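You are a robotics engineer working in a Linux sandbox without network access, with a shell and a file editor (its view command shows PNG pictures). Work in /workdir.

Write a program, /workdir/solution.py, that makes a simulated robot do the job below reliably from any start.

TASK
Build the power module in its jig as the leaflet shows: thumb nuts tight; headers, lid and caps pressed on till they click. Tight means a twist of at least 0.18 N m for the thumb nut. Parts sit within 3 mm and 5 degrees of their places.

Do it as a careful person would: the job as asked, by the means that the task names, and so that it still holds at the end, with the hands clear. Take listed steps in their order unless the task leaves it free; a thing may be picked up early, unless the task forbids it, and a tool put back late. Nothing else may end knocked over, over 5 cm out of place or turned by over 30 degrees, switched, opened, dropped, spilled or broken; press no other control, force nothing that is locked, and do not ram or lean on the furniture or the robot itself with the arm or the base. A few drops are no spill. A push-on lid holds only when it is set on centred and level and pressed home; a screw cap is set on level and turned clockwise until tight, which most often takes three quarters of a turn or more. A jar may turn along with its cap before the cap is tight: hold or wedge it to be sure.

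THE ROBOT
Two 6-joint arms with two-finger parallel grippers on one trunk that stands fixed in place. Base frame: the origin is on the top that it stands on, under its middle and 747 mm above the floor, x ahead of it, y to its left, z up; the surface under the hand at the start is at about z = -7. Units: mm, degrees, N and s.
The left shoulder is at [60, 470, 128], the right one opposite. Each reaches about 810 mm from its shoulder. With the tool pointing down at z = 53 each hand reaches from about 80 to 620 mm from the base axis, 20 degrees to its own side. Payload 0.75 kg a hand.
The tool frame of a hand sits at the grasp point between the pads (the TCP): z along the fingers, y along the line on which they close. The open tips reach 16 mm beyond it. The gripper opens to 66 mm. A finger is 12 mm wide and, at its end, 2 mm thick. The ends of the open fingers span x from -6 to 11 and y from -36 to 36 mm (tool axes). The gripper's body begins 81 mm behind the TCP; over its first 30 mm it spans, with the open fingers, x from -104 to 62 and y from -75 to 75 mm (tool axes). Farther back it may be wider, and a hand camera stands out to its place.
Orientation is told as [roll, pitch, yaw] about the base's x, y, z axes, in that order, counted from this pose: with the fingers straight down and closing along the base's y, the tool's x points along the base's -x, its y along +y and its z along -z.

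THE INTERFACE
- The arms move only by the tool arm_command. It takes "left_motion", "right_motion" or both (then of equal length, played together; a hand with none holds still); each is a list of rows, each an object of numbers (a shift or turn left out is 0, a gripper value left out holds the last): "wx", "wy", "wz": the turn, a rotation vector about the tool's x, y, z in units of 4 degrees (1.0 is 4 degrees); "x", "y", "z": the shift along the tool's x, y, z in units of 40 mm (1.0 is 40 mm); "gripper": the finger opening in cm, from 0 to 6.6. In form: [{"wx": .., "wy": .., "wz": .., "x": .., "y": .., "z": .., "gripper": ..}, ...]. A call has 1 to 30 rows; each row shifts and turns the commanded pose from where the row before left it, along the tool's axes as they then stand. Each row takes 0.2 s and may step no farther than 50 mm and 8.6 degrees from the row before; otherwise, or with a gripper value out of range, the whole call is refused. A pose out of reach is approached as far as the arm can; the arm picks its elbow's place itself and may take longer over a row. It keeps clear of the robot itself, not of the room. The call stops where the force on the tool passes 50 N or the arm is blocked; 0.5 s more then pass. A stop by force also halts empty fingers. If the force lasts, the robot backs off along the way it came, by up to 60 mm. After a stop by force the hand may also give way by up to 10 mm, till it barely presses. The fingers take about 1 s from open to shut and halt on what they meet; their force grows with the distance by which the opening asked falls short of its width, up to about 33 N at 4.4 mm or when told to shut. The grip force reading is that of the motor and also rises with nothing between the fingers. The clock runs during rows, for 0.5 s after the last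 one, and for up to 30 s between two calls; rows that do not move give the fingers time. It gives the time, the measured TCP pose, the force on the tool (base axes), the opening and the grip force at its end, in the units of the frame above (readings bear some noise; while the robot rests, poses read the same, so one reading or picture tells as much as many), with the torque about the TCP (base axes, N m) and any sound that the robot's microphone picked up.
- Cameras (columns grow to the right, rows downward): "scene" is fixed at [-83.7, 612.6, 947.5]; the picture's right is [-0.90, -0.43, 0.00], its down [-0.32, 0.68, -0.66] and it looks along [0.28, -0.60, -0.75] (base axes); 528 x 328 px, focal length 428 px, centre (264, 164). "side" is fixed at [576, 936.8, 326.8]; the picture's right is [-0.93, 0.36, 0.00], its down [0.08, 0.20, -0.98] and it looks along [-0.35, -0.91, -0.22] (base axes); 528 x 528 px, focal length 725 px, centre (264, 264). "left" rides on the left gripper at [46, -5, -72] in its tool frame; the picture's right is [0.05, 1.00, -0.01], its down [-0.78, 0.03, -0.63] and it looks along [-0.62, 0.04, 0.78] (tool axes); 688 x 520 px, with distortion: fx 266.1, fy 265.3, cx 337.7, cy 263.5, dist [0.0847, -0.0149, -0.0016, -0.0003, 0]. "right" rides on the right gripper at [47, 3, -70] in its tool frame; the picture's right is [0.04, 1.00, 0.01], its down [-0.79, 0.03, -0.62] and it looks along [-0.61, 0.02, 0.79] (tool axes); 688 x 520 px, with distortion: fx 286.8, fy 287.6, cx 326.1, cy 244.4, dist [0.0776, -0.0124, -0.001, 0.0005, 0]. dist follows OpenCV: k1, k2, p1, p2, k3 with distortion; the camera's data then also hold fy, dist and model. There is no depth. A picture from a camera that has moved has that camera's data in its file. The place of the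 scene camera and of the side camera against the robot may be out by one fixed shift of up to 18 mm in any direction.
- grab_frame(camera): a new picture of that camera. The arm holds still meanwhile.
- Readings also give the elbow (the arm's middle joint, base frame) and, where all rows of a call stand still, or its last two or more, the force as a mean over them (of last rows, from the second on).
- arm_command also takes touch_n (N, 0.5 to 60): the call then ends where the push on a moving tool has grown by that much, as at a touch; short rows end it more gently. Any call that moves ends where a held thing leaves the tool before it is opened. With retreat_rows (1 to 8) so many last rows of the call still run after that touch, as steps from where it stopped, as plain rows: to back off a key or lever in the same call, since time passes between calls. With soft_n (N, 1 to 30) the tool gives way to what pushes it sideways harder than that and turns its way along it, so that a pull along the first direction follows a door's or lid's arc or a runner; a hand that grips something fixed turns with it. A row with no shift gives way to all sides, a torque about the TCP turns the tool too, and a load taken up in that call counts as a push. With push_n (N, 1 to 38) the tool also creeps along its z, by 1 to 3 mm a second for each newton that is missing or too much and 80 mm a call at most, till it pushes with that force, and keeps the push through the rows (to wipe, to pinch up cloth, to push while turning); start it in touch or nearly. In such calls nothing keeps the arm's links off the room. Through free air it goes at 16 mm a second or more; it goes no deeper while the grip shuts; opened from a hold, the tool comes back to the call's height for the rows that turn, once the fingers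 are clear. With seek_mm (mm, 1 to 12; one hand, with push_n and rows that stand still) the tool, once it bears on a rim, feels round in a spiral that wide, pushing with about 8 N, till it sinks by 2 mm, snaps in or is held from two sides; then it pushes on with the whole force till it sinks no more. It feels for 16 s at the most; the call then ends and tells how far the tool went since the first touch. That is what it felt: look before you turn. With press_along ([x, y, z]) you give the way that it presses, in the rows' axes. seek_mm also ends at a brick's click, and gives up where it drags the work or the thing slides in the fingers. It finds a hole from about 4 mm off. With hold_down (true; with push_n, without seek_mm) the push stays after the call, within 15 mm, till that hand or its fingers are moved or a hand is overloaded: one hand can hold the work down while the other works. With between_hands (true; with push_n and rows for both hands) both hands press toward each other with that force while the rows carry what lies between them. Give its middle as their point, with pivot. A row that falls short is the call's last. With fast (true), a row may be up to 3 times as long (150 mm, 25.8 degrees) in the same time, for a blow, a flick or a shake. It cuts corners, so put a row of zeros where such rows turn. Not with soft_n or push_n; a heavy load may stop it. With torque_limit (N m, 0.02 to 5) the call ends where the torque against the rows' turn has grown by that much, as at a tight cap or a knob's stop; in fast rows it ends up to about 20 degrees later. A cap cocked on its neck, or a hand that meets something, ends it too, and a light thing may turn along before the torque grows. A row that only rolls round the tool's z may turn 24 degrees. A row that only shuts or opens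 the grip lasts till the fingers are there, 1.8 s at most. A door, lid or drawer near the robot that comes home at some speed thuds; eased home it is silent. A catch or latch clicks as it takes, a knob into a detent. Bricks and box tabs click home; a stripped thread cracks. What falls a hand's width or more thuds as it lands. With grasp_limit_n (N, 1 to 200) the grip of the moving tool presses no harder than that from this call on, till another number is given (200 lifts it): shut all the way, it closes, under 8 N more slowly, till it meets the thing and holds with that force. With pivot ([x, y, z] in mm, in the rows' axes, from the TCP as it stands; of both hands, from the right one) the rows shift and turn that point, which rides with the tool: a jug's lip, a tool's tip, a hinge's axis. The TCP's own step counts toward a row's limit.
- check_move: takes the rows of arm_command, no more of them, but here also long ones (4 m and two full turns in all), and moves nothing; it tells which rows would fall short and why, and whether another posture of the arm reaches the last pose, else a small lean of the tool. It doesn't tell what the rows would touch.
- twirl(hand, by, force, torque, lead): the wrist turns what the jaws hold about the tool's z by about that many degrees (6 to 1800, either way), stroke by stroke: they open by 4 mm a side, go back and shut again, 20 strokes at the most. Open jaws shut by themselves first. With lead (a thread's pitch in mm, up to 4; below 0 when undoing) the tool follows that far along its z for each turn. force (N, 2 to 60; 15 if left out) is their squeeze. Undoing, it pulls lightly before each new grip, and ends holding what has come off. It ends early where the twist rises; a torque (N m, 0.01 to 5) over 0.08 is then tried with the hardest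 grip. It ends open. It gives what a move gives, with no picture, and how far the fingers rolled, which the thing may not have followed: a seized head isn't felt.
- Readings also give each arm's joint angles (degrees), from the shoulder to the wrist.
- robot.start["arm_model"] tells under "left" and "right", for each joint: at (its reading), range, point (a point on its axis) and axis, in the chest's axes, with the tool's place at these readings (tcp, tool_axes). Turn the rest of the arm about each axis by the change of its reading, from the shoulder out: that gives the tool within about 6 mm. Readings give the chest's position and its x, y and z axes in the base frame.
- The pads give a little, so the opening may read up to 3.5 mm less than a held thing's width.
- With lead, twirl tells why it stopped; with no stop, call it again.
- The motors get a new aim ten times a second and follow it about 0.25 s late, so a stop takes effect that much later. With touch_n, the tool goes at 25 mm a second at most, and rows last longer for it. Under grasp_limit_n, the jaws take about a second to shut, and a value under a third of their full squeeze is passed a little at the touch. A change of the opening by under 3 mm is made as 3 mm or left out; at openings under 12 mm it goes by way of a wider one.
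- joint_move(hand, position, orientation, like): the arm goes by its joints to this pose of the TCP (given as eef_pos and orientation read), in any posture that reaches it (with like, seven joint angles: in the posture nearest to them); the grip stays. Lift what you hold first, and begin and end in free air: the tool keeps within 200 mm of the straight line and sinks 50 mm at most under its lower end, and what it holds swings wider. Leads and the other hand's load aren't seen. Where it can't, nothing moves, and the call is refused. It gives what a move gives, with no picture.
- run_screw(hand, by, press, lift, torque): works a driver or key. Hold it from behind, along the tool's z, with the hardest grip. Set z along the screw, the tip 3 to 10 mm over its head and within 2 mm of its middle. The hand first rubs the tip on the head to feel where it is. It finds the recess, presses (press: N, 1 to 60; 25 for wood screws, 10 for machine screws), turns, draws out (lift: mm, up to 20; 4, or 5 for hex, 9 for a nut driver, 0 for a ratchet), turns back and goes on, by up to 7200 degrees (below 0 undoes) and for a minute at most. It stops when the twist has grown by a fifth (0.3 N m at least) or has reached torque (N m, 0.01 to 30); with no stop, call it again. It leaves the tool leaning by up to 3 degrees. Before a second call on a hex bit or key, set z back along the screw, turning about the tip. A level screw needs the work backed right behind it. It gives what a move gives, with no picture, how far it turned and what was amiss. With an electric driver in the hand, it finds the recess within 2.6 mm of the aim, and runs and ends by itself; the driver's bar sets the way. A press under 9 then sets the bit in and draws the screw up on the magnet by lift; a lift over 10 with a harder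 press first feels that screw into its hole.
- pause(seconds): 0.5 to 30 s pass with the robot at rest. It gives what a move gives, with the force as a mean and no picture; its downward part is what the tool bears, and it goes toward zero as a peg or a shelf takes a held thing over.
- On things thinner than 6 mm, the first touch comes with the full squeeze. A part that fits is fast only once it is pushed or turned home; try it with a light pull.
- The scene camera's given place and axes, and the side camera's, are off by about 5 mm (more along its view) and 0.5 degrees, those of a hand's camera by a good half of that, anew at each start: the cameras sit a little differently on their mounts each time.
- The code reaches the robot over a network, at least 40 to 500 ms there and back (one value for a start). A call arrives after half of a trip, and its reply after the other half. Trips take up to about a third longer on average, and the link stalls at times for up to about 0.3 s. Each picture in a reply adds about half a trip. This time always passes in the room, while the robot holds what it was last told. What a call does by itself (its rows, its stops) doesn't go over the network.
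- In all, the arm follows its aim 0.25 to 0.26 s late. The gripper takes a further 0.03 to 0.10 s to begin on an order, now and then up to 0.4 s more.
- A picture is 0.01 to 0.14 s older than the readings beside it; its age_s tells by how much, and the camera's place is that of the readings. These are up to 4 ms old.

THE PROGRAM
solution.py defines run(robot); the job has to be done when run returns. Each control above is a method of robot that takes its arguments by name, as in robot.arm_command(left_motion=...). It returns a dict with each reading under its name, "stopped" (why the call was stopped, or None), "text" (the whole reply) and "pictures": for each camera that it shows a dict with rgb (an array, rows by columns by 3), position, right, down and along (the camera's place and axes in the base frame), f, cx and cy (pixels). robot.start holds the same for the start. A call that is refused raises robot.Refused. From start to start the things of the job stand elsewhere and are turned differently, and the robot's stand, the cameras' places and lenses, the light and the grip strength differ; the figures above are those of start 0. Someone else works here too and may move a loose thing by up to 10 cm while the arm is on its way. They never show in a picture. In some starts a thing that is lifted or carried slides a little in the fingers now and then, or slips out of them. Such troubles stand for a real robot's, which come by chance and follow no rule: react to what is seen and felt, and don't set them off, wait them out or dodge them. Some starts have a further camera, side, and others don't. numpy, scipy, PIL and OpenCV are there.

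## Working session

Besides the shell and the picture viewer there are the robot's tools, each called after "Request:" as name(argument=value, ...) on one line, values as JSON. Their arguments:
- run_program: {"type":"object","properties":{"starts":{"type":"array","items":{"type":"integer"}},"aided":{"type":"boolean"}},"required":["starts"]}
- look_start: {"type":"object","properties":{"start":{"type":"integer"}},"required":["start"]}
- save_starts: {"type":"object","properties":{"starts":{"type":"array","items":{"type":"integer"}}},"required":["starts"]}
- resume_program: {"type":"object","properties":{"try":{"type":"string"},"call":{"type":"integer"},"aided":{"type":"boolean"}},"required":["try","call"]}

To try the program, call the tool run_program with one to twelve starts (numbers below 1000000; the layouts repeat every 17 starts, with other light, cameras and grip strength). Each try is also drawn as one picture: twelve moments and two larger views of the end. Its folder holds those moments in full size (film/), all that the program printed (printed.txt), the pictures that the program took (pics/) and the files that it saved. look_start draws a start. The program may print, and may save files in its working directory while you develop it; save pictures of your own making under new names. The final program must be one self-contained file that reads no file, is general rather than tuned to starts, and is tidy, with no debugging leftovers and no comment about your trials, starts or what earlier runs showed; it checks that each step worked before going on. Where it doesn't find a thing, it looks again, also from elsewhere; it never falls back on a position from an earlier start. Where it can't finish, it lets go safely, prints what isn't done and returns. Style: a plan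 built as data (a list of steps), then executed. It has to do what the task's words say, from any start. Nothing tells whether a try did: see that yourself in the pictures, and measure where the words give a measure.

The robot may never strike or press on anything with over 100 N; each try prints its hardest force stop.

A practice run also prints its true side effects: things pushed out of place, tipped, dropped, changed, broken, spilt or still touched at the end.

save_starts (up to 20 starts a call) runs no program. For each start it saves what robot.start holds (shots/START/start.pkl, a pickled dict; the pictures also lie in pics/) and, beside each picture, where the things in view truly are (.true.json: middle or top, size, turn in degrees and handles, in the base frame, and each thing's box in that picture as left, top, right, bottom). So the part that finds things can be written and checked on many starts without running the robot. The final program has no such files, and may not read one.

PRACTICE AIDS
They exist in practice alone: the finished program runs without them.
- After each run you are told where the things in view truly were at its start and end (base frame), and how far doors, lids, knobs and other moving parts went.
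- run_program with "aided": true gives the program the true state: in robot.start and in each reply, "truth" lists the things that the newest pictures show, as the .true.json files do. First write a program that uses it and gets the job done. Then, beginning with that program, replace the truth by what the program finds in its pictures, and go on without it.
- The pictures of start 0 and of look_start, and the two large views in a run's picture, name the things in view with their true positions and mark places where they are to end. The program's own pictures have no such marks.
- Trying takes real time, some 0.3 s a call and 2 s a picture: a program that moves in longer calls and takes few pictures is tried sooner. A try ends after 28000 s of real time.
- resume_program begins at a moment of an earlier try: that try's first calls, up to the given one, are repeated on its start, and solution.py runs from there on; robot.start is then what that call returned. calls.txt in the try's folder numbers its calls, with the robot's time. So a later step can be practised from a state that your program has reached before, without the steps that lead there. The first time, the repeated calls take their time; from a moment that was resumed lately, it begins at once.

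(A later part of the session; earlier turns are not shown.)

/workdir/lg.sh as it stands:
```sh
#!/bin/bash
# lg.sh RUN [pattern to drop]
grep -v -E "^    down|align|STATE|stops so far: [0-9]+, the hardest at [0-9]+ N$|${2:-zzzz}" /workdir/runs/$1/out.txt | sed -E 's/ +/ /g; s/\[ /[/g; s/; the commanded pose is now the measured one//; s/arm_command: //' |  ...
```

Request:
run_program(starts=[1003,53,54,55,58,59,60,66,20418,77777,314159,901234])

```text
start 1003: the program ran to its end; ended at 1644 s after 1036 calls; force stops 0; side effects: none; picture: runs/027_start1003/film.png
truly, at the start (base frame, mm): copper base plate middle [313.0, 196.0, 8.0], turned -92.0 degrees; module housing middle [199.0, 226.0, 7.0], turned 132.0 degrees; chip substrate middle [437.0, -349.0, 10.0], turned 180.0 degrees; chip substrate middle [300.0, -266.0, 16.0], turned -151.0 degrees; chip substrate middle [194.0, -453.0, 13.0], turned -127.0 degrees; thumb nut middle [427.0, -471.0, 5.0], turned -18.0 degrees; thumb nut middle [386.0, -217.0, 5.0], turned -141.0 degrees; blue signal header middle [40.0, -145.0, -4.0], turned 38.0 degrees; green signal header middle [306.0, -328.0, 2.0], turned 152.0 degrees; yellow signal header middle [0.0, -193.0, -4.0], turned 30.0 degrees; module lid middle [448.0, 82.0, 4.0], turned -96.0 degrees; terminal cap middle [59.0, -305.0, -1.0], turned -160.0 degrees; terminal cap middle [163.0, -97.0, -1.0], turned -75.0 degrees; terminal cap middle [75.0, -53.0, -1.0], turned -23.0 degrees; leaflet middle [573.0, -106.0, 125.0], turned -102.0 degrees
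truly, at the end (base frame, mm): copper base plate middle [254.0, -71.0, 18.0], turned 75.0 degrees; module housing middle [254.0, -71.0, 28.0], turned -104.0 degrees; chip substrate middle [269.0, -41.0, 38.0], turned -104.0 degrees; chip substrate middle [252.0, -105.0, 38.0], turned -104.0 degrees; thumb nut middle [237.0, -137.0, 42.0], turned -113.0 degrees; thumb nut middle [271.0, -5.0, 42.0], turned -44.0 degrees; blue signal header middle [243.0, -35.0, 40.0], turned -104.0 degrees; green signal header middle [235.0, -67.0, 40.0], turned -104.0 degrees; yellow signal header middle [227.0, -98.0, 40.0], turned -104.0 degrees; module lid middle [260.0, -73.0, 36.0], turned -105.0 degrees; terminal cap middle [259.0, -107.0, 52.0], turned 119.0 degrees; terminal cap middle [276.0, -43.0, 52.0], turned 118.0 degrees; terminal cap middle [268.0, -75.0, 52.0], turned -60.0 degrees
RES bgy missing [] scale 0.953
RES #136 set in the housing the housing seems to have been moved
RES #141 set in the housing the housing is not where it was
REFUSED joint_move it found no way there; nothing moved
RES #933 set in the cap the left arm was refused a move: it found no way there; nothing moved
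RES done #1036 1643.6 cpu 99

start 53: the program ran to its end; ended at 2046 s after 1080 calls; force stops 0; side effects: none; picture: runs/027_start53/film.png
truly, at the start (base frame, mm): copper base plate middle [204.0, 302.0, 13.0], turned -59.0 degrees; module housing middle [325.0, 399.0, 16.0], turned 126.0 degrees; chip substrate middle [414.0, -22.0, 16.0], turned -87.0 degrees; chip substrate middle [547.0, -179.0, 16.0], turned 105.0 degrees; chip substrate middle [465.0, -180.0, 22.0], turned -23.0 degrees; thumb nut middle [326.0, -198.0, 17.0], turned -81.0 degrees; thumb nut middle [169.0, -34.0, 11.0], turned -98.0 degrees; blue signal header middle [444.0, -84.0, 6.0], turned 31.0 degrees; green signal header middle [170.0, 42.0, 1.0], turned 96.0 degrees; yellow signal header middle [557.0, -254.0, 1.0], turned 0.0 degrees; module lid middle [367.0, 114.0, 5.0], turned 57.0 degrees; terminal cap middle [358.0, 24.0, 5.0], turned -130.0 degrees; terminal cap middle [149.0, -230.0, 5.0], turned 113.0 degrees; terminal cap middle [475.0, -330.0, 5.0], turned 106.0 degrees; leaflet middle [551.0, 116.0, 130.0], turned -78.0 degrees
truly, at the end (base frame, mm): copper base plate middle [248.0, 37.0, 24.0], turned -77.0 degrees; module housing middle [248.0, 37.0, 34.0], turned -77.0 degrees; chip substrate middle [247.0, 72.0, 45.0], turned -77.0 degrees; chip substrate middle [262.0, 5.0, 45.0], turned -77.0 degrees; chip substrate middle [255.0, 38.0, 45.0], turned -77.0 degrees; thumb nut middle [264.0, -33.0, 50.0], turned -3.0 degrees; thumb nut middle [232.0, 107.0, 50.0], turned -150.0 degrees; blue signal header middle [221.0, 66.0, 47.0], turned 103.0 degrees; green signal header middle [228.0, 32.0, 47.0], turned -77.0 degrees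; yellow signal header middle [236.0, -1.0, 47.0], turned 102.0 degrees; module lid middle [254.0, 38.0, 43.0], turned -77.0 degrees; terminal cap middle [255.0, 74.0, 59.0], turned -107.0 degrees; terminal cap middle [263.0, 40.0, 59.0], turned 6.0 degrees; terminal cap middle [270.0, 7.0, 59.0], turned -81.0 degrees; leaflet middle [551.0, 116.0, 130.0], turned -78.0 degrees
RES bgy missing [] scale 0.999
RES #180 set in the nut the fingers missed the nut
RES #188 set in the nut the nut is not where it was
RES done #1080 2045.9 cpu 103

start 54: the program ran to its end; ended at 1515 s after 1000 calls; force stops 0; side effects: none; picture: runs/027_start54/film.png
truly, at the start (base frame, mm): copper base plate middle [196.0, 255.0, 11.0], turned -101.0 degrees; module housing middle [319.0, -9.0, 10.0], turned -77.0 degrees; chip substrate middle [253.0, -418.0, 13.0], turned -142.0 degrees; chip substrate middle [436.0, -268.0, 18.0], turned -34.0 degrees; chip substrate middle [217.0, -249.0, 19.0], turned 105.0 degrees; thumb nut middle [409.0, -53.0, 8.0], turned 37.0 degrees; thumb nut middle [325.0, -360.0, 14.0], turned 2.0 degrees; blue signal header middle [137.0, -251.0, -1.0], turned 52.0 degrees; green signal header middle [389.0, -445.0, -1.0], turned -108.0 degrees; yellow signal header middle [291.0, -177.0, 4.0], turned 22.0 degrees; module lid middle [341.0, 230.0, 10.0], turned -129.0 degrees; terminal cap middle [417.0, -354.0, 8.0], turned 72.0 degrees; terminal cap middle [28.0, -281.0, 2.0], turned -152.0 degrees; terminal cap middle [58.0, -89.0, 2.0], turned 160.0 degrees; leaflet middle [592.0, -59.0, 128.0], turned -90.0 degrees
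truly, at the end (base frame, mm): copper base plate middle [256.0, -13.0, 21.0], turned -89.0 degrees; module housing middle [256.0, -12.0, 31.0], turned -89.0 degrees; chip substrate middle [264.0, -46.0, 41.0], turned -89.0 degrees; chip substrate middle [263.0, -12.0, 41.0], turned -89.0 degrees; chip substrate middle [262.0, 21.0, 41.0], turned -89.0 degrees; thumb nut middle [254.0, 57.0, 46.0], turned 153.0 degrees; thumb nut middle [257.0, -83.0, 46.0], turned 168.0 degrees; blue signal header middle [236.0, 21.0, 44.0], turned 92.0 degrees; green signal header middle [236.0, -13.0, 44.0], turned -89.0 degrees; yellow signal header middle [237.0, -46.0, 44.0], turned 92.0 degrees; module lid middle [262.0, -12.0, 40.0], turned -88.0 degrees; terminal cap middle [271.0, -46.0, 56.0], turned -104.0 degrees; terminal cap middle [271.0, -12.0, 56.0], turned -60.0 degrees; terminal cap middle [270.0, 21.0, 56.0], turned -37.0 degrees
RES bgy missing [] scale 0.977
RES done #1000 1514.8 cpu 81

start 55: the program ran to its end; ended at 1866 s after 1008 calls; force stops 0; side effects: none; picture: runs/027_start55/film.png
truly, at the start (base frame, mm): copper base plate middle [102.0, 271.0, 15.0], turned -87.0 degrees; module housing middle [229.0, 348.0, 19.0], turned -170.0 degrees; chip substrate middle [339.0, -22.0, 16.0], turned 151.0 degrees; chip substrate middle [517.0, -250.0, 16.0], turned 173.0 degrees; chip substrate middle [346.0, -331.0, 22.0], turned 9.0 degrees; thumb nut middle [85.0, -279.0, 12.0], turned 73.0 degrees; thumb nut middle [313.0, -432.0, 12.0], turned -101.0 degrees; blue signal header middle [120.0, -63.0, 3.0], turned -102.0 degrees; yellow signal header middle [196.0, -177.0, 8.0], turned -148.0 degrees; module lid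 middle [287.0, 81.0, 11.0], turned -154.0 degrees; terminal cap middle [465.0, -267.0, 6.0], turned 157.0 degrees; terminal cap middle [326.0, -142.0, 12.0], turned -61.0 degrees; terminal cap middle [468.0, -209.0, 6.0], turned 134.0 degrees; leaflet middle [482.0, 98.0, 132.0], turned -79.0 degrees
truly, at the end (base frame, mm): copper base plate middle [207.0, 17.0, 24.0], turned -77.0 degrees; module housing middle [207.0, 16.0, 34.0], turned -77.0 degrees; chip substrate middle [206.0, 50.0, 44.0], turned -77.0 degrees; chip substrate middle [221.0, -14.0, 44.0], turned -77.0 degrees; chip substrate middle [214.0, 17.0, 44.0], turned -77.0 degrees; thumb nut middle [192.0, 82.0, 48.0], turned -85.0 degrees; thumb nut middle [223.0, -50.0, 48.0], turned -110.0 degrees; blue signal header middle [181.0, 43.0, 46.0], turned -77.0 degrees; green signal header middle [188.0, 12.0, 46.0], turned 104.0 degrees; yellow signal header middle [196.0, -20.0, 46.0], turned 103.0 degrees; module lid middle [213.0, 18.0, 42.0], turned -77.0 degrees; terminal cap middle [228.0, -12.0, 58.0], turned 118.0 degrees; terminal cap middle [213.0, 51.0, 58.0], turned 18.0 degrees; terminal cap middle [221.0, 19.0, 58.0], turned 175.0 degrees; leaflet middle [482.0, 98.0, 132.0], turned -79.0 degrees
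RES bgy missing [] scale 0.943
RES done #1008 1865.3 cpu 89

start 58: the program ran to its end; ended at 261 s after 140 calls; force stops 0; side effects: none; picture: runs/027_start58/film.png
truly, at the start (base frame, mm): copper base plate middle [209.0, 337.0, 11.0], turned -85.0 degrees; module housing middle [296.0, 280.0, 14.0], turned -79.0 degrees; chip substrate middle [362.0, 110.0, 12.0], turned -98.0 degrees; chip substrate middle [278.0, -189.0, 18.0], turned 52.0 degrees; chip substrate middle [265.0, -253.0, 18.0], turned 174.0 degrees; thumb nut middle [446.0, -130.0, 13.0], turned -76.0 degrees; thumb nut middle [390.0, -17.0, 7.0], turned 94.0 degrees; blue signal header middle [203.0, 31.0, -1.0], turned 118.0 degrees; green signal header middle [285.0, -87.0, -1.0], turned 149.0 degrees; yellow signal header middle [336.0, -370.0, -1.0], turned 142.0 degrees; module lid middle [363.0, 424.0, 8.0], turned -156.0 degrees; terminal cap middle [573.0, -105.0, 2.0], turned 162.0 degrees; terminal cap middle [217.0, -35.0, 2.0], turned -64.0 degrees; terminal cap middle [415.0, -229.0, 7.0], turned -178.0 degrees; leaflet middle [585.0, 136.0, 128.0], turned -84.0 degrees
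truly, at the end (base frame, mm): copper base plate middle [254.0, 260.0, 7.0], turned -83.0 degrees; module housing middle [312.0, 277.0, 13.0], turned -83.0 degrees; chip substrate middle [362.0, 110.0, 12.0], turned -98.0 degrees; chip substrate middle [278.0, -189.0, 18.0], turned 52.0 degrees; chip substrate middle [265.0, -253.0, 18.0], turned 174.0 degrees; thumb nut middle [446.0, -130.0, 13.0], turned -76.0 degrees; thumb nut middle [390.0, -17.0, 7.0], turned 94.0 degrees; blue signal header middle [203.0, 31.0, -1.0], turned 118.0 degrees; green signal header middle [285.0, -87.0, -1.0], turned 149.0 degrees; yellow signal header middle [336.0, -370.0, -1.0], turned 142.0 degrees; module lid middle [363.0, 424.0, 8.0], turned -156.0 degrees; terminal cap middle [573.0, -105.0, 2.0], turned 162.0 degrees; terminal cap middle [217.0, -35.0, 2.0], turned -64.0 degrees; terminal cap middle [415.0, -229.0, 7.0], turned -178.0 degrees; leaflet middle [585.0, 136.0, 128.0], turned -84.0 degrees
RES bgy missing ['cap'] scale 0.943
RES #105 set in the plate the left arm stopped: stopped in row 6 (left hand): the held thing left the tool; the comm
RES #115 set in the plate there is no way to take the plate
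RES #120 set in the plate there is no way to take the plate
RES #125 set in the plate there is no way to take the plate
RES #130 set in the plate there is no way to take the plate
RES #135 set in the plate there is no way to take the plate
RES #140 set in the plate there is no way to take the plate
RES gave up at 0 "set in the plate" went wrong time and again

start 59: the program ran to its end; ended at 1562 s after 993 calls; force stops 0; side effects: none; picture: runs/027_start59/film.png
truly, at the start (base frame, mm): copper base plate middle [287.0, 339.0, 15.0], turned -96.0 degrees; module housing middle [448.0, 403.0, 15.0], turned -53.0 degrees; chip substrate middle [367.0, -36.0, 17.0], turned 70.0 degrees; chip substrate middle [292.0, -307.0, 23.0], turned -90.0 degrees; chip substrate middle [536.0, -197.0, 17.0], turned 9.0 degrees; thumb nut middle [384.0, -226.0, 18.0], turned 46.0 degrees; thumb nut middle [374.0, 68.0, 12.0], turned 98.0 degrees; blue signal header middle [210.0, -395.0, 3.0], turned 169.0 degrees; green signal header middle [255.0, -382.0, 3.0], turned -138.0 degrees; yellow signal header middle [145.0, -227.0, 3.0], turned 119.0 degrees; module lid middle [258.0, 183.0, 14.0], turned 82.0 degrees; terminal cap middle [370.0, 15.0, 6.0], turned 51.0 degrees; terminal cap middle [437.0, -41.0, 6.0], turned 153.0 degrees; terminal cap middle [167.0, 30.0, 6.0], turned -145.0 degrees; leaflet middle [594.0, 76.0, 131.0], turned -95.0 degrees
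truly, at the end (base frame, mm): copper base plate middle [289.0, 62.0, 25.0], turned -97.0 degrees; module housing middle [289.0, 62.0, 35.0], turned -97.0 degrees; chip substrate middle [300.0, 95.0, 45.0], turned -97.0 degrees; chip substrate middle [292.0, 28.0, 45.0], turned -97.0 degrees; chip substrate middle [296.0, 61.0, 45.0], turned -97.0 degrees; thumb nut middle [280.0, -8.0, 50.0], turned -29.0 degrees; thumb nut middle [298.0, 132.0, 50.0], turned -21.0 degrees; green signal header middle [269.0, 65.0, 48.0], turned -97.0 degrees; yellow signal header middle [265.0, 31.0, 48.0], turned -97.0 degrees; module lid middle [295.0, 62.0, 43.0], turned -97.0 degrees; terminal cap middle [307.0, 94.0, 60.0], turned 151.0 degrees; terminal cap middle [299.0, 27.0, 60.0], turned 139.0 degrees; terminal cap middle [303.0, 60.0, 60.0], turned 53.0 degrees
RES bgy missing [] scale 0.981
RES #117 set in the plate the left arm stopped: stopped (left hand): the held thing left the tool; the commanded pos
RES #772 press home the yellow header the yellow header has not clicked home
RES no click #800 yellow header -0.0
RES done #993 1561.9 cpu 70

start 60: the program ran to its end; ended at 1417 s after 1008 calls; force stops 0; side effects: none; picture: runs/027_start60/film.png
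truly, at the start (base frame, mm): copper base plate middle [191.0, 296.0, 7.0], turned -69.0 degrees; module housing middle [416.0, -7.0, -1.0], turned -107.0 degrees; chip substrate middle [329.0, -297.0, 15.0], turned -171.0 degrees; chip substrate middle [260.0, -196.0, 15.0], turned -36.0 degrees; chip substrate middle [325.0, -232.0, 15.0], turned 62.0 degrees; thumb nut middle [407.0, 121.0, 4.0], turned 49.0 degrees; thumb nut middle [248.0, -332.0, 10.0], turned 72.0 degrees; blue signal header middle [477.0, -108.0, -5.0], turned -3.0 degrees; green signal header middle [519.0, -179.0, -5.0], turned 163.0 degrees; yellow signal header middle [136.0, -244.0, -5.0], turned -32.0 degrees; module lid middle [116.0, 88.0, -1.0], turned 153.0 degrees; terminal cap middle [213.0, -193.0, 0.0], turned -75.0 degrees; terminal cap middle [411.0, -284.0, 4.0], turned -22.0 degrees; terminal cap middle [445.0, -320.0, 4.0], turned -21.0 degrees; leaflet middle [579.0, 111.0, 124.0], turned -82.0 degrees
truly, at the end (base frame, mm): copper base plate middle [274.0, 24.0, 17.0], turned -83.0 degrees; module housing middle [274.0, 25.0, 27.0], turned -83.0 degrees; chip substrate middle [285.0, -7.0, 37.0], turned -83.0 degrees; chip substrate middle [277.0, 58.0, 37.0], turned -83.0 degrees; chip substrate middle [281.0, 25.0, 37.0], turned -83.0 degrees; thumb nut middle [266.0, 92.0, 41.0], turned 45.0 degrees; thumb nut middle [282.0, -44.0, 41.0], turned -47.0 degrees; blue signal header middle [251.0, 55.0, 39.0], turned 97.0 degrees; green signal header middle [255.0, 22.0, 39.0], turned 97.0 degrees; yellow signal header middle [259.0, -10.0, 39.0], turned 96.0 degrees; module lid middle [280.0, 25.0, 35.0], turned -83.0 degrees; terminal cap middle [284.0,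 59.0, 51.0], turned -169.0 degrees; terminal cap middle [288.0, 26.0, 51.0], turned 64.0 degrees; terminal cap middle [292.0, -6.0, 51.0], turned 31.0 degrees
RES bgy missing [] scale 0.953
RES done #1008 1416.6 cpu 78

start 66: the program ran to its end; ended at 1711 s after 1070 calls; force stops 0; side effects: none; picture: runs/027_start66/film.png
truly, at the start (base frame, mm): copper base plate middle [175.0, 232.0, 15.0], turned -64.0 degrees; module housing middle [254.0, 337.0, 13.0], turned 5.0 degrees; chip substrate middle [398.0, -458.0, 18.0], turned -171.0 degrees; chip substrate middle [317.0, -303.0, 24.0], turned -141.0 degrees; chip substrate middle [394.0, -411.0, 21.0], turned -162.0 degrees; thumb nut middle [93.0, -135.0, 13.0], turned 155.0 degrees; thumb nut middle [400.0, -134.0, 13.0], turned -19.0 degrees; blue signal header middle [336.0, 15.0, 3.0], turned -68.0 degrees; green signal header middle [491.0, -341.0, 3.0], turned 13.0 degrees; yellow signal header middle [344.0, -141.0, 3.0], turned 159.0 degrees; module lid middle [272.0, 71.0, 12.0], turned 9.0 degrees; terminal cap middle [161.0, -181.0, 7.0], turned -67.0 degrees; terminal cap middle [377.0, -74.0, 7.0], turned -105.0 degrees; terminal cap middle [201.0, -171.0, 7.0], turned -16.0 degrees; leaflet middle [549.0, -23.0, 132.0], turned -88.0 degrees
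truly, at the end (base frame, mm): copper base plate middle [254.0, -39.0, 26.0], turned -82.0 degrees; module housing middle [254.0, -40.0, 36.0], turned -81.0 degrees; chip substrate middle [261.0, -38.0, 46.0], turned -81.0 degrees; chip substrate middle [255.0, -5.0, 46.0], turned -81.0 degrees; chip substrate middle [266.0, -72.0, 46.0], turned -81.0 degrees; thumb nut middle [243.0, 31.0, 51.0], turned 48.0 degrees; thumb nut middle [264.0, -110.0, 51.0], turned -68.0 degrees; blue signal header middle [229.0, -9.0, 49.0], turned -82.0 degrees; green signal header middle [234.0, -43.0, 49.0], turned -81.0 degrees; yellow signal header middle [239.0, -76.0, 49.0], turned 99.0 degrees; module lid middle [260.0, -39.0, 44.0], turned -81.0 degrees; terminal cap middle [273.0, -71.0, 61.0], turned 150.0 degrees; terminal cap middle [263.0, -4.0, 61.0], turned -139.0 degrees; terminal cap middle [268.0, -37.0, 61.0], turned 33.0 degrees
RES bgy missing ['substrate'] scale 0.990
RES #832 set in the lid the lid does not sit in the fingers as it should
RES done #1070 1710.7 cpu 112

start 20418: the program ran to its end; ended at 1562 s after 1017 calls; force stops 0; side effects: none; picture: runs/027_start20418/film.png
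truly, at the start (base frame, mm): copper base plate middle [166.0, 255.0, 8.0], turned -83.0 degrees; module housing middle [293.0, 348.0, 8.0], turned -144.0 degrees; chip substrate middle [378.0, -434.0, 11.0], turned -148.0 degrees; chip substrate middle [205.0, -156.0, 11.0], turned 18.0 degrees; chip substrate middle [546.0, -314.0, 11.0], turned -78.0 degrees; thumb nut middle [339.0, -60.0, 6.0], turned 117.0 degrees; thumb nut middle [68.0, -174.0, 6.0], turned 81.0 degrees; blue signal header middle [427.0, -44.0, -4.0], turned 68.0 degrees; green signal header middle [431.0, -440.0, -4.0], turned 52.0 degrees; yellow signal header middle [220.0, -257.0, 2.0], turned -107.0 degrees; module lid middle [391.0, 71.0, 0.0], turned -174.0 degrees; terminal cap middle [465.0, -309.0, 0.0], turned 158.0 degrees; terminal cap middle [354.0, -251.0, 6.0], turned -26.0 degrees; terminal cap middle [31.0, -296.0, 0.0], turned 52.0 degrees; leaflet middle [567.0, 5.0, 125.0], turned -88.0 degrees
truly, at the end (base frame, mm): copper base plate middle [229.0, -16.0, 19.0], turned -87.0 degrees; module housing middle [229.0, -16.0, 29.0], turned -87.0 degrees; chip substrate middle [238.0, -49.0, 40.0], turned -87.0 degrees; chip substrate middle [235.0, 19.0, 40.0], turned -87.0 degrees; chip substrate middle [236.0, -15.0, 40.0], turned -87.0 degrees; thumb nut middle [226.0, 56.0, 45.0], turned -131.0 degrees; thumb nut middle [232.0, -87.0, 45.0], turned -154.0 degrees; blue signal header middle [207.0, 17.0, 42.0], turned 93.0 degrees; green signal header middle [209.0, -17.0, 42.0], turned -88.0 degrees; yellow signal header middle [211.0, -51.0, 42.0], turned -88.0 degrees; module lid middle [235.0, -16.0, 38.0], turned -88.0 degrees; terminal cap middle [246.0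, -49.0, 54.0], turned 149.0 degrees; terminal cap middle [243.0, 20.0, 54.0], turned -20.0 degrees; terminal cap middle [244.0, -15.0, 54.0], turned 132.0 degrees
RES bgy missing [] scale 0.997
RES #918 set in the cap the cap is not where it was
RES done #1017 1562.2 cpu 82

start 77777: the program ran to its end; ended at 1570 s after 1097 calls; force stops 0; side effects: none; picture: runs/027_start77777/film.png
truly, at the start (base frame, mm): copper base plate middle [204.0, 302.0, 13.0], turned -59.0 degrees; module housing middle [325.0, 399.0, 16.0], turned 126.0 degrees; chip substrate middle [414.0, -22.0, 16.0], turned -87.0 degrees; chip substrate middle [547.0, -179.0, 16.0], turned 105.0 degrees; chip substrate middle [465.0, -180.0, 22.0], turned -23.0 degrees; thumb nut middle [326.0, -198.0, 17.0], turned -81.0 degrees; thumb nut middle [169.0, -34.0, 11.0], turned -98.0 degrees; blue signal header middle [444.0, -84.0, 6.0], turned 31.0 degrees; green signal header middle [170.0, 42.0, 1.0], turned 96.0 degrees; yellow signal header middle [557.0, -254.0, 1.0], turned 0.0 degrees; module lid middle [367.0, 114.0, 5.0], turned 57.0 degrees; terminal cap middle [358.0, 24.0, 5.0], turned -130.0 degrees; terminal cap middle [149.0, -230.0, 5.0], turned 113.0 degrees; terminal cap middle [475.0, -330.0, 5.0], turned 106.0 degrees; leaflet middle [551.0, 116.0, 130.0], turned -78.0 degrees
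truly, at the end (base frame, mm): copper base plate middle [248.0, 37.0, 24.0], turned -77.0 degrees; module housing middle [248.0, 37.0, 34.0], turned -77.0 degrees; chip substrate middle [246.0, 72.0, 45.0], turned -77.0 degrees; chip substrate middle [262.0, 6.0, 45.0], turned -77.0 degrees; chip substrate middle [254.0, 38.0, 45.0], turned -77.0 degrees; thumb nut middle [264.0, -33.0, 50.0], turned -8.0 degrees; thumb nut middle [232.0, 107.0, 50.0], turned 112.0 degrees; blue signal header middle [220.0, 66.0, 47.0], turned -77.0 degrees; green signal header middle [228.0, 32.0, 47.0], turned -76.0 degrees; yellow signal header middle [236.0, -1.0, 47.0], turned -77.0 degrees; module lid middle [254.0, 38.0, 43.0], turned -77.0 degrees; terminal cap middle [254.0, 74.0, 59.0], turned -83.0 degrees; terminal cap middle [262.0, 40.0, 59.0], turned -159.0 degrees; terminal cap middle [270.0, 7.0, 59.0], turned -21.0 degrees; leaflet middle [551.0, 116.0, 130.0], turned -78.0 degrees
RES bgy missing [] scale 0.998
RES #316 set in the nut the right arm stopped: stopped in row 12 (right hand): the held thing left the tool; the c
RES #778 set in the yellow header the fingers missed the yellow header
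RES #786 set in the yellow header the yellow header is not where it was
RES done #1097 1569.7 cpu 100

start 314159: the program ran to its end; ended at 1736 s after 992 calls; force stops 0; side effects: none; picture: runs/027_start314159/film.png
truly, at the start (base frame, mm): copper base plate middle [211.0, 394.0, 7.0], turned -74.0 degrees; module housing middle [469.0, 453.0, 2.0], turned 63.0 degrees; chip substrate middle [403.0, 71.0, 8.0], turned -45.0 degrees; chip substrate middle [550.0, -283.0, 8.0], turned -173.0 degrees; chip substrate middle [119.0, -129.0, 8.0], turned 173.0 degrees; thumb nut middle [322.0, -183.0, 9.0], turned -166.0 degrees; thumb nut middle [205.0, -304.0, 3.0], turned -79.0 degrees; blue signal header middle [372.0, -62.0, 0.0], turned 179.0 degrees; green signal header middle [539.0, -116.0, -5.0], turned 79.0 degrees; yellow signal header middle [364.0, 130.0, -5.0], turned 20.0 degrees; module lid middle [56.0, 153.0, -2.0], turned 69.0 degrees; terminal cap middle [165.0, 23.0, -2.0], turned 90.0 degrees; terminal cap middle [352.0, -122.0, 3.0], turned 135.0 degrees; terminal cap middle [285.0, -27.0, -2.0], turned 99.0 degrees; leaflet middle [599.0, 138.0, 124.0], turned -83.0 degrees
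truly, at the end (base frame, mm): copper base plate middle [284.0, 108.0, 16.0], turned 97.0 degrees; module housing middle [283.0, 107.0, 25.0], turned -83.0 degrees; chip substrate middle [286.0, 139.0, 35.0], turned -83.0 degrees; chip substrate middle [294.0, 76.0, 35.0], turned -83.0 degrees; thumb nut middle [276.0, 174.0, 40.0], turned 14.0 degrees; thumb nut middle [291.0, 41.0, 40.0], turned 57.0 degrees; blue signal header middle [261.0, 137.0, 37.0], turned 96.0 degrees; green signal header middle [265.0, 105.0, 37.0], turned 97.0 degrees; yellow signal header middle [268.0, 73.0, 37.0], turned -83.0 degrees; module lid middle [289.0, 108.0, 33.0], turned -83.0 degrees; terminal cap middle [297.0, 108.0, 49.0], turned -68.0 degrees; terminal cap middle [301.0, 77.0, 49.0], turned -136.0 degrees; terminal cap middle [293.0, 140.0, 49.0], turned 35.0 degrees; leaflet middle [599.0, 138.0, 124.0], turned -83.0 degrees
RES bgy missing [] scale 0.931
RES done #992 1736.0 cpu 79

start 901234: the program ran to its end; ended at 1719 s after 1050 calls; force stops 0; side effects: none; picture: runs/027_start901234/film.png
truly, at the start (base frame, mm): copper base plate middle [247.0, 354.0, 11.0], turned -101.0 degrees; module housing middle [332.0, 164.0, 6.0], turned -102.0 degrees; chip substrate middle [198.0, -124.0, 19.0], turned -35.0 degrees; chip substrate middle [271.0, -313.0, 17.0], turned -70.0 degrees; chip substrate middle [54.0, -162.0, 13.0], turned 85.0 degrees; thumb nut middle [404.0, 19.0, 8.0], turned -108.0 degrees; thumb nut middle [217.0, -213.0, 14.0], turned -57.0 degrees; blue signal header middle [370.0, -287.0, 5.0], turned -47.0 degrees; green signal header middle [340.0, -166.0, 5.0], turned 73.0 degrees; yellow signal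 header middle [347.0, -92.0, 5.0], turned 152.0 degrees; module lid middle [402.0, 419.0, 7.0], turned 71.0 degrees; terminal cap middle [162.0, -159.0, 8.0], turned 176.0 degrees; terminal cap middle [440.0, -181.0, 2.0], turned -119.0 degrees; terminal cap middle [106.0, -110.0, 2.0], turned 5.0 degrees; leaflet middle [572.0, 56.0, 128.0], turned -90.0 degrees
truly, at the end (base frame, mm): copper base plate middle [241.0, 80.0, 22.0], turned -93.0 degrees; module housing middle [241.0, 80.0, 32.0], turned -93.0 degrees; chip substrate middle [250.0, 113.0, 42.0], turned -93.0 degrees; chip substrate middle [246.0, 45.0, 42.0], turned -93.0 degrees; chip substrate middle [248.0, 80.0, 42.0], turned -93.0 degrees; thumb nut middle [245.0, 152.0, 47.0], turned 89.0 degrees; thumb nut middle [237.0, 9.0, 47.0], turned -55.0 degrees; blue signal header middle [222.0, 115.0, 45.0], turned 87.0 degrees; green signal header middle [221.0, 81.0, 45.0], turned -93.0 degrees; yellow signal header middle [219.0, 46.0, 45.0], turned -92.0 degrees; module lid middle [247.0, 79.0, 40.0], turned -92.0 degrees; terminal cap middle [256.0, 79.0, 57.0], turned -81.0 degrees; terminal cap middle [254.0, 45.0, 57.0], turned 48.0 degrees; terminal cap middle [257.0, 113.0, 57.0], turned 140.0 degrees
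RES bgy missing [] scale 0.997
RES #315 set in the nut the nut is not where it was
RES #549 set in the substrate the substrate is not where it was
RES #559 set in the substrate the substrate is not where it was
RES done #1050 1719.0 cpu 77
```

```bash
cd /workdir && ./lg.sh 027_start58 | tail -40; cat src/80_grasping.py; ls runs/027_start58/pics | tail -5
```

```text
 spot warm [416.84 -233.05 4.26] cap 0.71
 spot warm [278.61 -192.27 4.26] substrate 0.92
 spot white [365.41 430.17 4.26] lid 0.84
 spot white [300.25 276.64 4.26] housing 0.92
 spot green [288.31 -90.03 4.26] green header 0.8
 spot warm [267.48 -256.98 4.26] substrate 0.89
 spot warm [337.93 -374.32 4.26] yellow header 0.71
 spot warm [448.95 -135.54 4.26] nut 0.63
 spot warm [571.5 -112.08 4.26] cap 0.47
 spot warm [572.95 -110.35 4.26] cap 0.51
 spot warm [215.91 315.98 4.26] plate 0.94
RES bgy missing ['cap'] scale 0.943
== 0 set in the plate (0, 0, 0)
 inspect plate #94 0.93 2 [0.7 -0.15 0.16 -1.33 -0.29 -0.18]
 grasp left 4.1 True leans [1, 0] [215.09 333.62 9.55] [285.99 63.57 17.37]
 last look #96 0.97 [1.42 -0.05 -0.85 -0.97 -0.3 0.06]
 gripped #103 50.4 of 50.7 33.1 [0.23 -0.5 0.54 -0.15 0.3 -0.19]
 #105 stopped in row 6 (left hand): the held thing left the tool
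set in the plate: the left arm stopped: stopped in row 6 (left hand): the held thing left the tool
RES #105 set in the plate the left arm stopped: stopped in row 6 (left hand): the held thing left the tool; the comm
 spot warm [259.13 245.12 4.26] plate 0.98
 inspect plate #115 0.97 2 [-0.15 0.1 0.57 -0.28 0.1 -0.08]
set in the plate: there is no way to take the plate
RES #115 set in the plate there is no way to take the plate
 inspect plate #120 0.97 2 [0.07 -0.07 0.16 -0.21 -0.09 -0.06]
set in the plate: there is no way to take the plate
RES #120 set in the plate there is no way to take the plate
 inspect plate #125 0.96 2 [0.1 0.01 -0.07 0.01 -0.04 -0.01]
set in the plate: there is no way to take the plate
RES #125 set in the plate there is no way to take the plate
 inspect plate #130 0.96 2 [-0.01 0.18 -0.01 0.06 0.07 0. ]
set in the plate: there is no way to take the plate
RES #130 set in the plate there is no way to take the plate
 inspect plate #135 0.97 2 [-0.03 -0.14 0.18 -0.1 0. 0.01]
set in the plate: there is no way to take the plate
RES #135 set in the plate there is no way to take the plate
 inspect plate #140 0.97 2 [0.03 -0.02 -0.14 0.04 0.01 -0. ]
set in the plate: there is no way to take the plate
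RES #140 set in the plate there is no way to take the plate
RES gave up at 0 "set in the plate" went wrong time and again
# ---------------------------------------------------------------- choosing a grasp

PAD = np.array([3.6, 0, 12])        # where the fingers bear on a part, in tool axes
ALL_ROUND, LEANS = np.arange(0, 360, 15), np.arange(-60, 61, 7.5)

# How a model may be taken: its width there, the points between the pads, and the hand's turns and leans
# from straight down when the model rests in the given way.
Grip = namedtuple('Grip', 'width points turns leans rest', defaults=(ALL_ROUND, LEANS, UPRIGHT))
GRIPS = {
    'plate': [Grip(53.8, [(x, 0, z) for x in (0, -8, 8) for z in (0, 2, 4.2)], (0, 180), LEANS[5:-5])],
    'housing': [Grip(54, [(x, 0, z) for x in (0, -17, 17) for z in (8, 12)], (0, 180), LEANS[5:-5])],
    'nut': [Grip(26.4, [(0, 0, 27.5)]), Grip(26.4, [(0, 0, 28.5)], (0, 180), LEANS[4:-4:2], ON_EDGE),
            Grip(35.1, [(0, 0, 17.5)], (90, 270), LEANS[4:-4:2], ON_EDGE),
            Grip(26.4, [(0, 0, 27.5)], ALL_ROUND, (-52.5, -45, -37.5, 0, 37.5, 45, 52.5), ON_HEAD),
            Grip(14.9, [(0, 0, 13)], ALL_ROUND, (-45, 0, 45), ON_HEAD)],
    'substrate': [Grip(11.8, [(0, 8, 26)]), Grip(11.8, [(0, 8, 22)], ALL_ROUND, (-120, -100, -80, 80, 100, 120))],
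    'header': [Grip(18.1, [(0, y, 19) for y in (0, 1, 2, 3, 4)], (90, 270)), Grip(7.9, [(0, 0, 19)], (0, 180)),
               Grip(18.1, [(0, y, z) for y in (1.5, 3) for z in (7, 13, 20)], (90, 270), LEANS[4:-4:2], LYING),
               Grip(26.1, [(x, y, 13) for y in (1.5, 3) for x in (-4, 0, 4)], (0, 180), LEANS[4:-4:2], LYING),
               Grip(7.9, [(2, 0, 13)], (0, 180), LEANS[4:-4:2], ON_EDGE)],
    'lid': [Grip(41.5, [(x, 0, z) for x in (-17.25, 17.25, -46, 46) for z in (12.5, 14.5)], (0, 180), LEANS[5:-5])],
    'cap': [Grip(18.9, [(0, 0, 7), (0, 0, 9)]), Grip(18.9, [(0, 0, 6.5)], (0, 180), LEANS[2:-2:2], ON_EDGE),
            Grip(18.9, [(0, 0, 6.5)], ALL_ROUND, (-45, 45), ON_HEAD)],
}
REGRASP_COST = 4        # how much awkwardness it is worth to save setting a part down on the way


@dataclass(eq=False)
class Grasp:
    part: Part
    arm: Arm
    hold: np.ndarray        # the part's pose in tool axes
    width: float
    origin: np.ndarray      # the place that the part is taken from
    target: np.ndarray      # the place that it is taken to
    final: bool             # false if it is only set down there for a better grasp
    cost: float


def holds_of(bench, part):
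    """Every way to hold a part: its poses in tool axes, the widths, and how much each is disliked."""
    holds, widths, dislike = [], [], []
    for width, points, turns, leans, rest in GRIPS[part.kind.model]:
        turn, point, lean = grid(turns, range(len(points)), leans)
        at = np.array(points)[point.astype(int)]
        hand = spin('z', turn * DEG) @ spin('y', lean * DEG) @ DOWN @ shift(-PAD)
        holds.append(inv(shift(at * bench.scale) @ inv(rest) @ hand))
        widths.append(0 * turn + width * bench.scale)
        dislike.append(np.linalg.norm((at - points[0]) * [.03, .3, .3], axis=1))
    return np.vstack(holds), np.concatenate(widths), np.concatenate(dislike)


def strain(arm, tools):
    """How awkward these tool poses are for an arm; infinite where it can't come to them or leave them."""
    poses = np.array([shift(-8 * Z) @ tools, shift(45 * Z) @ tools, tools @ shift(-55 * Z)])
    joints, shoulder = arm.solve(poses), arm.shoulder[:2, 3]
    reach, corner = poses[..., :2, 3] - HAND * poses[..., :2, 2] - shoulder, [TRUNK_FRONT, 0] - shoulder
    nearest = np.minimum(reach @ corner / (reach ** 2).sum(-1), 1)[..., None] * reach
    spare = np.minimum(spare_travel(joints), (np.linalg.norm(nearest - corner, axis=-1) - 55) / 2).min(0)
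    folded = (spare > 2) & (joints[0, :, 2] > 130 * DEG)
    spare[folded] = np.minimum(spare[folded], own_gap(joints[:, folded], 36).min(0) - 6)
    lean = angle_between(tools[:, :3, 2], -Z) / DEG
    cost = (lean / 25) ** 2 + (np.maximum(20 - spare, 0) / 8) ** 2
    for tried in arm.tried:
        change = inv(tried) @ tools
        cost += (np.linalg.norm(change[:, :3, 3], axis=1) < 40) * (.5 + 2 * np.exp(4 * (np.trace(change, 0, 1, 2) - 4)))
    return np.where(spare > 2, cost, np.inf)


def crowding(bench, tools, opening, part):
    """How near the hand comes to other things at these poses and on its way there; infinite if it touches."""
    balls = hand_balls(min(opening, 66))
    body = balls[balls[:, 3] > 4]
    balls = np.vstack([balls, body - [0, 0, 28, 0], body - [0, 0, 55, 0]])
    gaps = bench.distance(apply(tools, balls[:, :3]), [part]) - balls[:, 3] - np.clip(-balls[:, 2] / 16, 0, 6)
    return np.where((gaps > 0).all(1), (np.maximum(4 - gaps, 0) ** 2).sum(1) / 60, np.inf)


def seen_end_on(arm, part, holds):
    """A cost for the holds in which the camera looks along a tall part, and so can't tell its tilt."""
    eyes = apply(inv(holds), arm.eye[None, :3, 3])[:, 0] - part.shape.middle
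    return 9 * np.clip((32 - angle_between(eyes, Z) / DEG) / 12, 0, 1) * (part.shape.high[2] > part.shape.high[0])


def free_spots(bench, part, count=12):
    """Level spots that are clear of everything and easy to reach."""
    radius = np.linalg.norm(part.shape.high - part.shape.low) / 2 + 8
    reach, angle = grid(np.linspace(0, radius, 4), around(16))
    spots = np.c_[tuple(grid(np.arange(100, 480, 25), np.arange(-450, 451, 25), bench.top + np.array([0, 5.4])))]
    discs = spots[:, None] + np.c_[reach * np.cos(angle), reach * np.sin(angle), 0 * angle]
    borne = bench.distance(discs - Z, bench.parts).max(1) < 0
    clear = np.min([bench.distance(discs + height * Z, [part]).min(1) for height in (2, 12)], 0) > 1
    spots = spots[borne & clear]
    awkward = np.hypot(spots[:, 0] - 300, abs(spots[:, 1]) - 170) - 8 * bench.distance(spots + 45 * Z, [part])
    chosen = []
    for spot in spots[np.argsort(awkward)]:
        if len(chosen) < count and all(np.linalg.norm(spot - other) > 70 for other in chosen):
            chosen.append(spot)
    return chosen


def stopovers(bench, part):
    """Places where a part can be set down for a new grasp."""
    rests = [rest for rest in part.kind.rests if abs(rest[2, :3]).max() > .999]
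    for spot, rest in itertools.product(free_spots(bench, part), rests):
        height = -apply(rest, part.shape.skin - part.shape.middle)[:, 2].min()
        yield from shift(spot + height * Z) @ spin('z', around(12)) @ rest @ shift(-part.shape.middle)


def cheapest_way(bench, part, targets, between=()):
    """The first grasp on the best way of a part to any of the targets, over any places between; None if there is none."""
    holds, widths, dislike = holds_of(bench, part)
    places, to_tool = [part.place, *targets, *between], inv(holds)
    costs = np.full((len(places), 2, len(holds)), np.inf)
    for cost, place in zip(costs, places):
        tools = place @ to_tool
        usable = (abs(tools[:, 2, 1]) < .42) & (tools[:, 2, 2] < -.49)
        cost[:, usable] = [strain(arm, tools[usable]) + 10 * tools[usable, 2, 1] ** 2 for arm in bench.arms]
    costs[1:1 + len(targets)] += seen_end_on(bench.busy, part, holds)
    links_, is_target = costs.reshape(len(places), -1), np.isin(np.arange(len(places)) - 1, range(len(targets)))
    carry = REGRASP_COST + np.tile(dislike, 2)
    checked = set()
    while True:
        to_go = np.where(is_target, 0, np.inf)
        for _ in range(3):
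            onward = links_ + to_go[:, None]
            totals = links_ + carry + onward.min(0)
            to_go = np.where(is_target, 0, totals.min(1))
        if np.isinf(to_go[0]):
            return None
        way = [0]
        while not is_target[way[-1]]:
            way.append(onward[:, totals[way[-1]].argmin()].argmin())
        if checked.issuperset(way):
            arm, hold = divmod(totals[0].argmin(), len(holds))
            return Grasp(part, bench.arms[arm], holds[hold], widths[hold], part.place, places[way[1]], len(way) == 2, to_go[0])
        for index, width in itertools.product(set(way) - checked, set(widths)):
            usable = np.isfinite(costs[index]).any(0) & (widths == width)
            opening = width + (8 if is_target[index] else 12)
            costs[index][:, usable] += crowding(bench, places[index] @ to_tool[usable], opening, part)
        checked.update(way)


def choose_grasp(bench, part, place):
    """How to take a part on its way to a place: straight there if that is easy, else over a stopover."""
    turn_to_rest(part)
    direct = cheapest_way(bench, part, turned(part, place))
    if direct and direct.cost < 2.5 * REGRASP_COST:
        return direct
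    return cheapest_way(bench, part, turned(part, place), stopovers(bench, part))


def turned(part, place):
    """All places that are as good as this one, by the part's symmetry."""
    return place @ spin('z', around(part.kind.symmetry))


def nearest_turn(part, place):
    """Of the places as good as this one, that which is turned most like the part now."""
    turn = inv(place) @ part.place
    angle, notch = np.arctan2(turn[1, 0] - turn[0, 1], turn[0, 0] + turn[1, 1]), 2 * np.pi / part.kind.symmetry
    return place @ spin('z', angle if part.kind.symmetry > 2 else notch * round(angle / notch))


def turn_to_rest(part):
    """Turns a part by its symmetry, which changes nothing, so that it is most like one of its rests."""
    if part.kind.symmetry > 2:
        part.place = part.place @ spin('z', np.arctan2(part.place[2, 1], part.place[2, 0]))
    elif part.kind.symmetry == 2 and part.place[2, :2].sum() < 0:
        part.place = part.place @ spin('z', np.pi)
164_left.png
167_left.json
167_left.png
169_left.json
169_left.png
```

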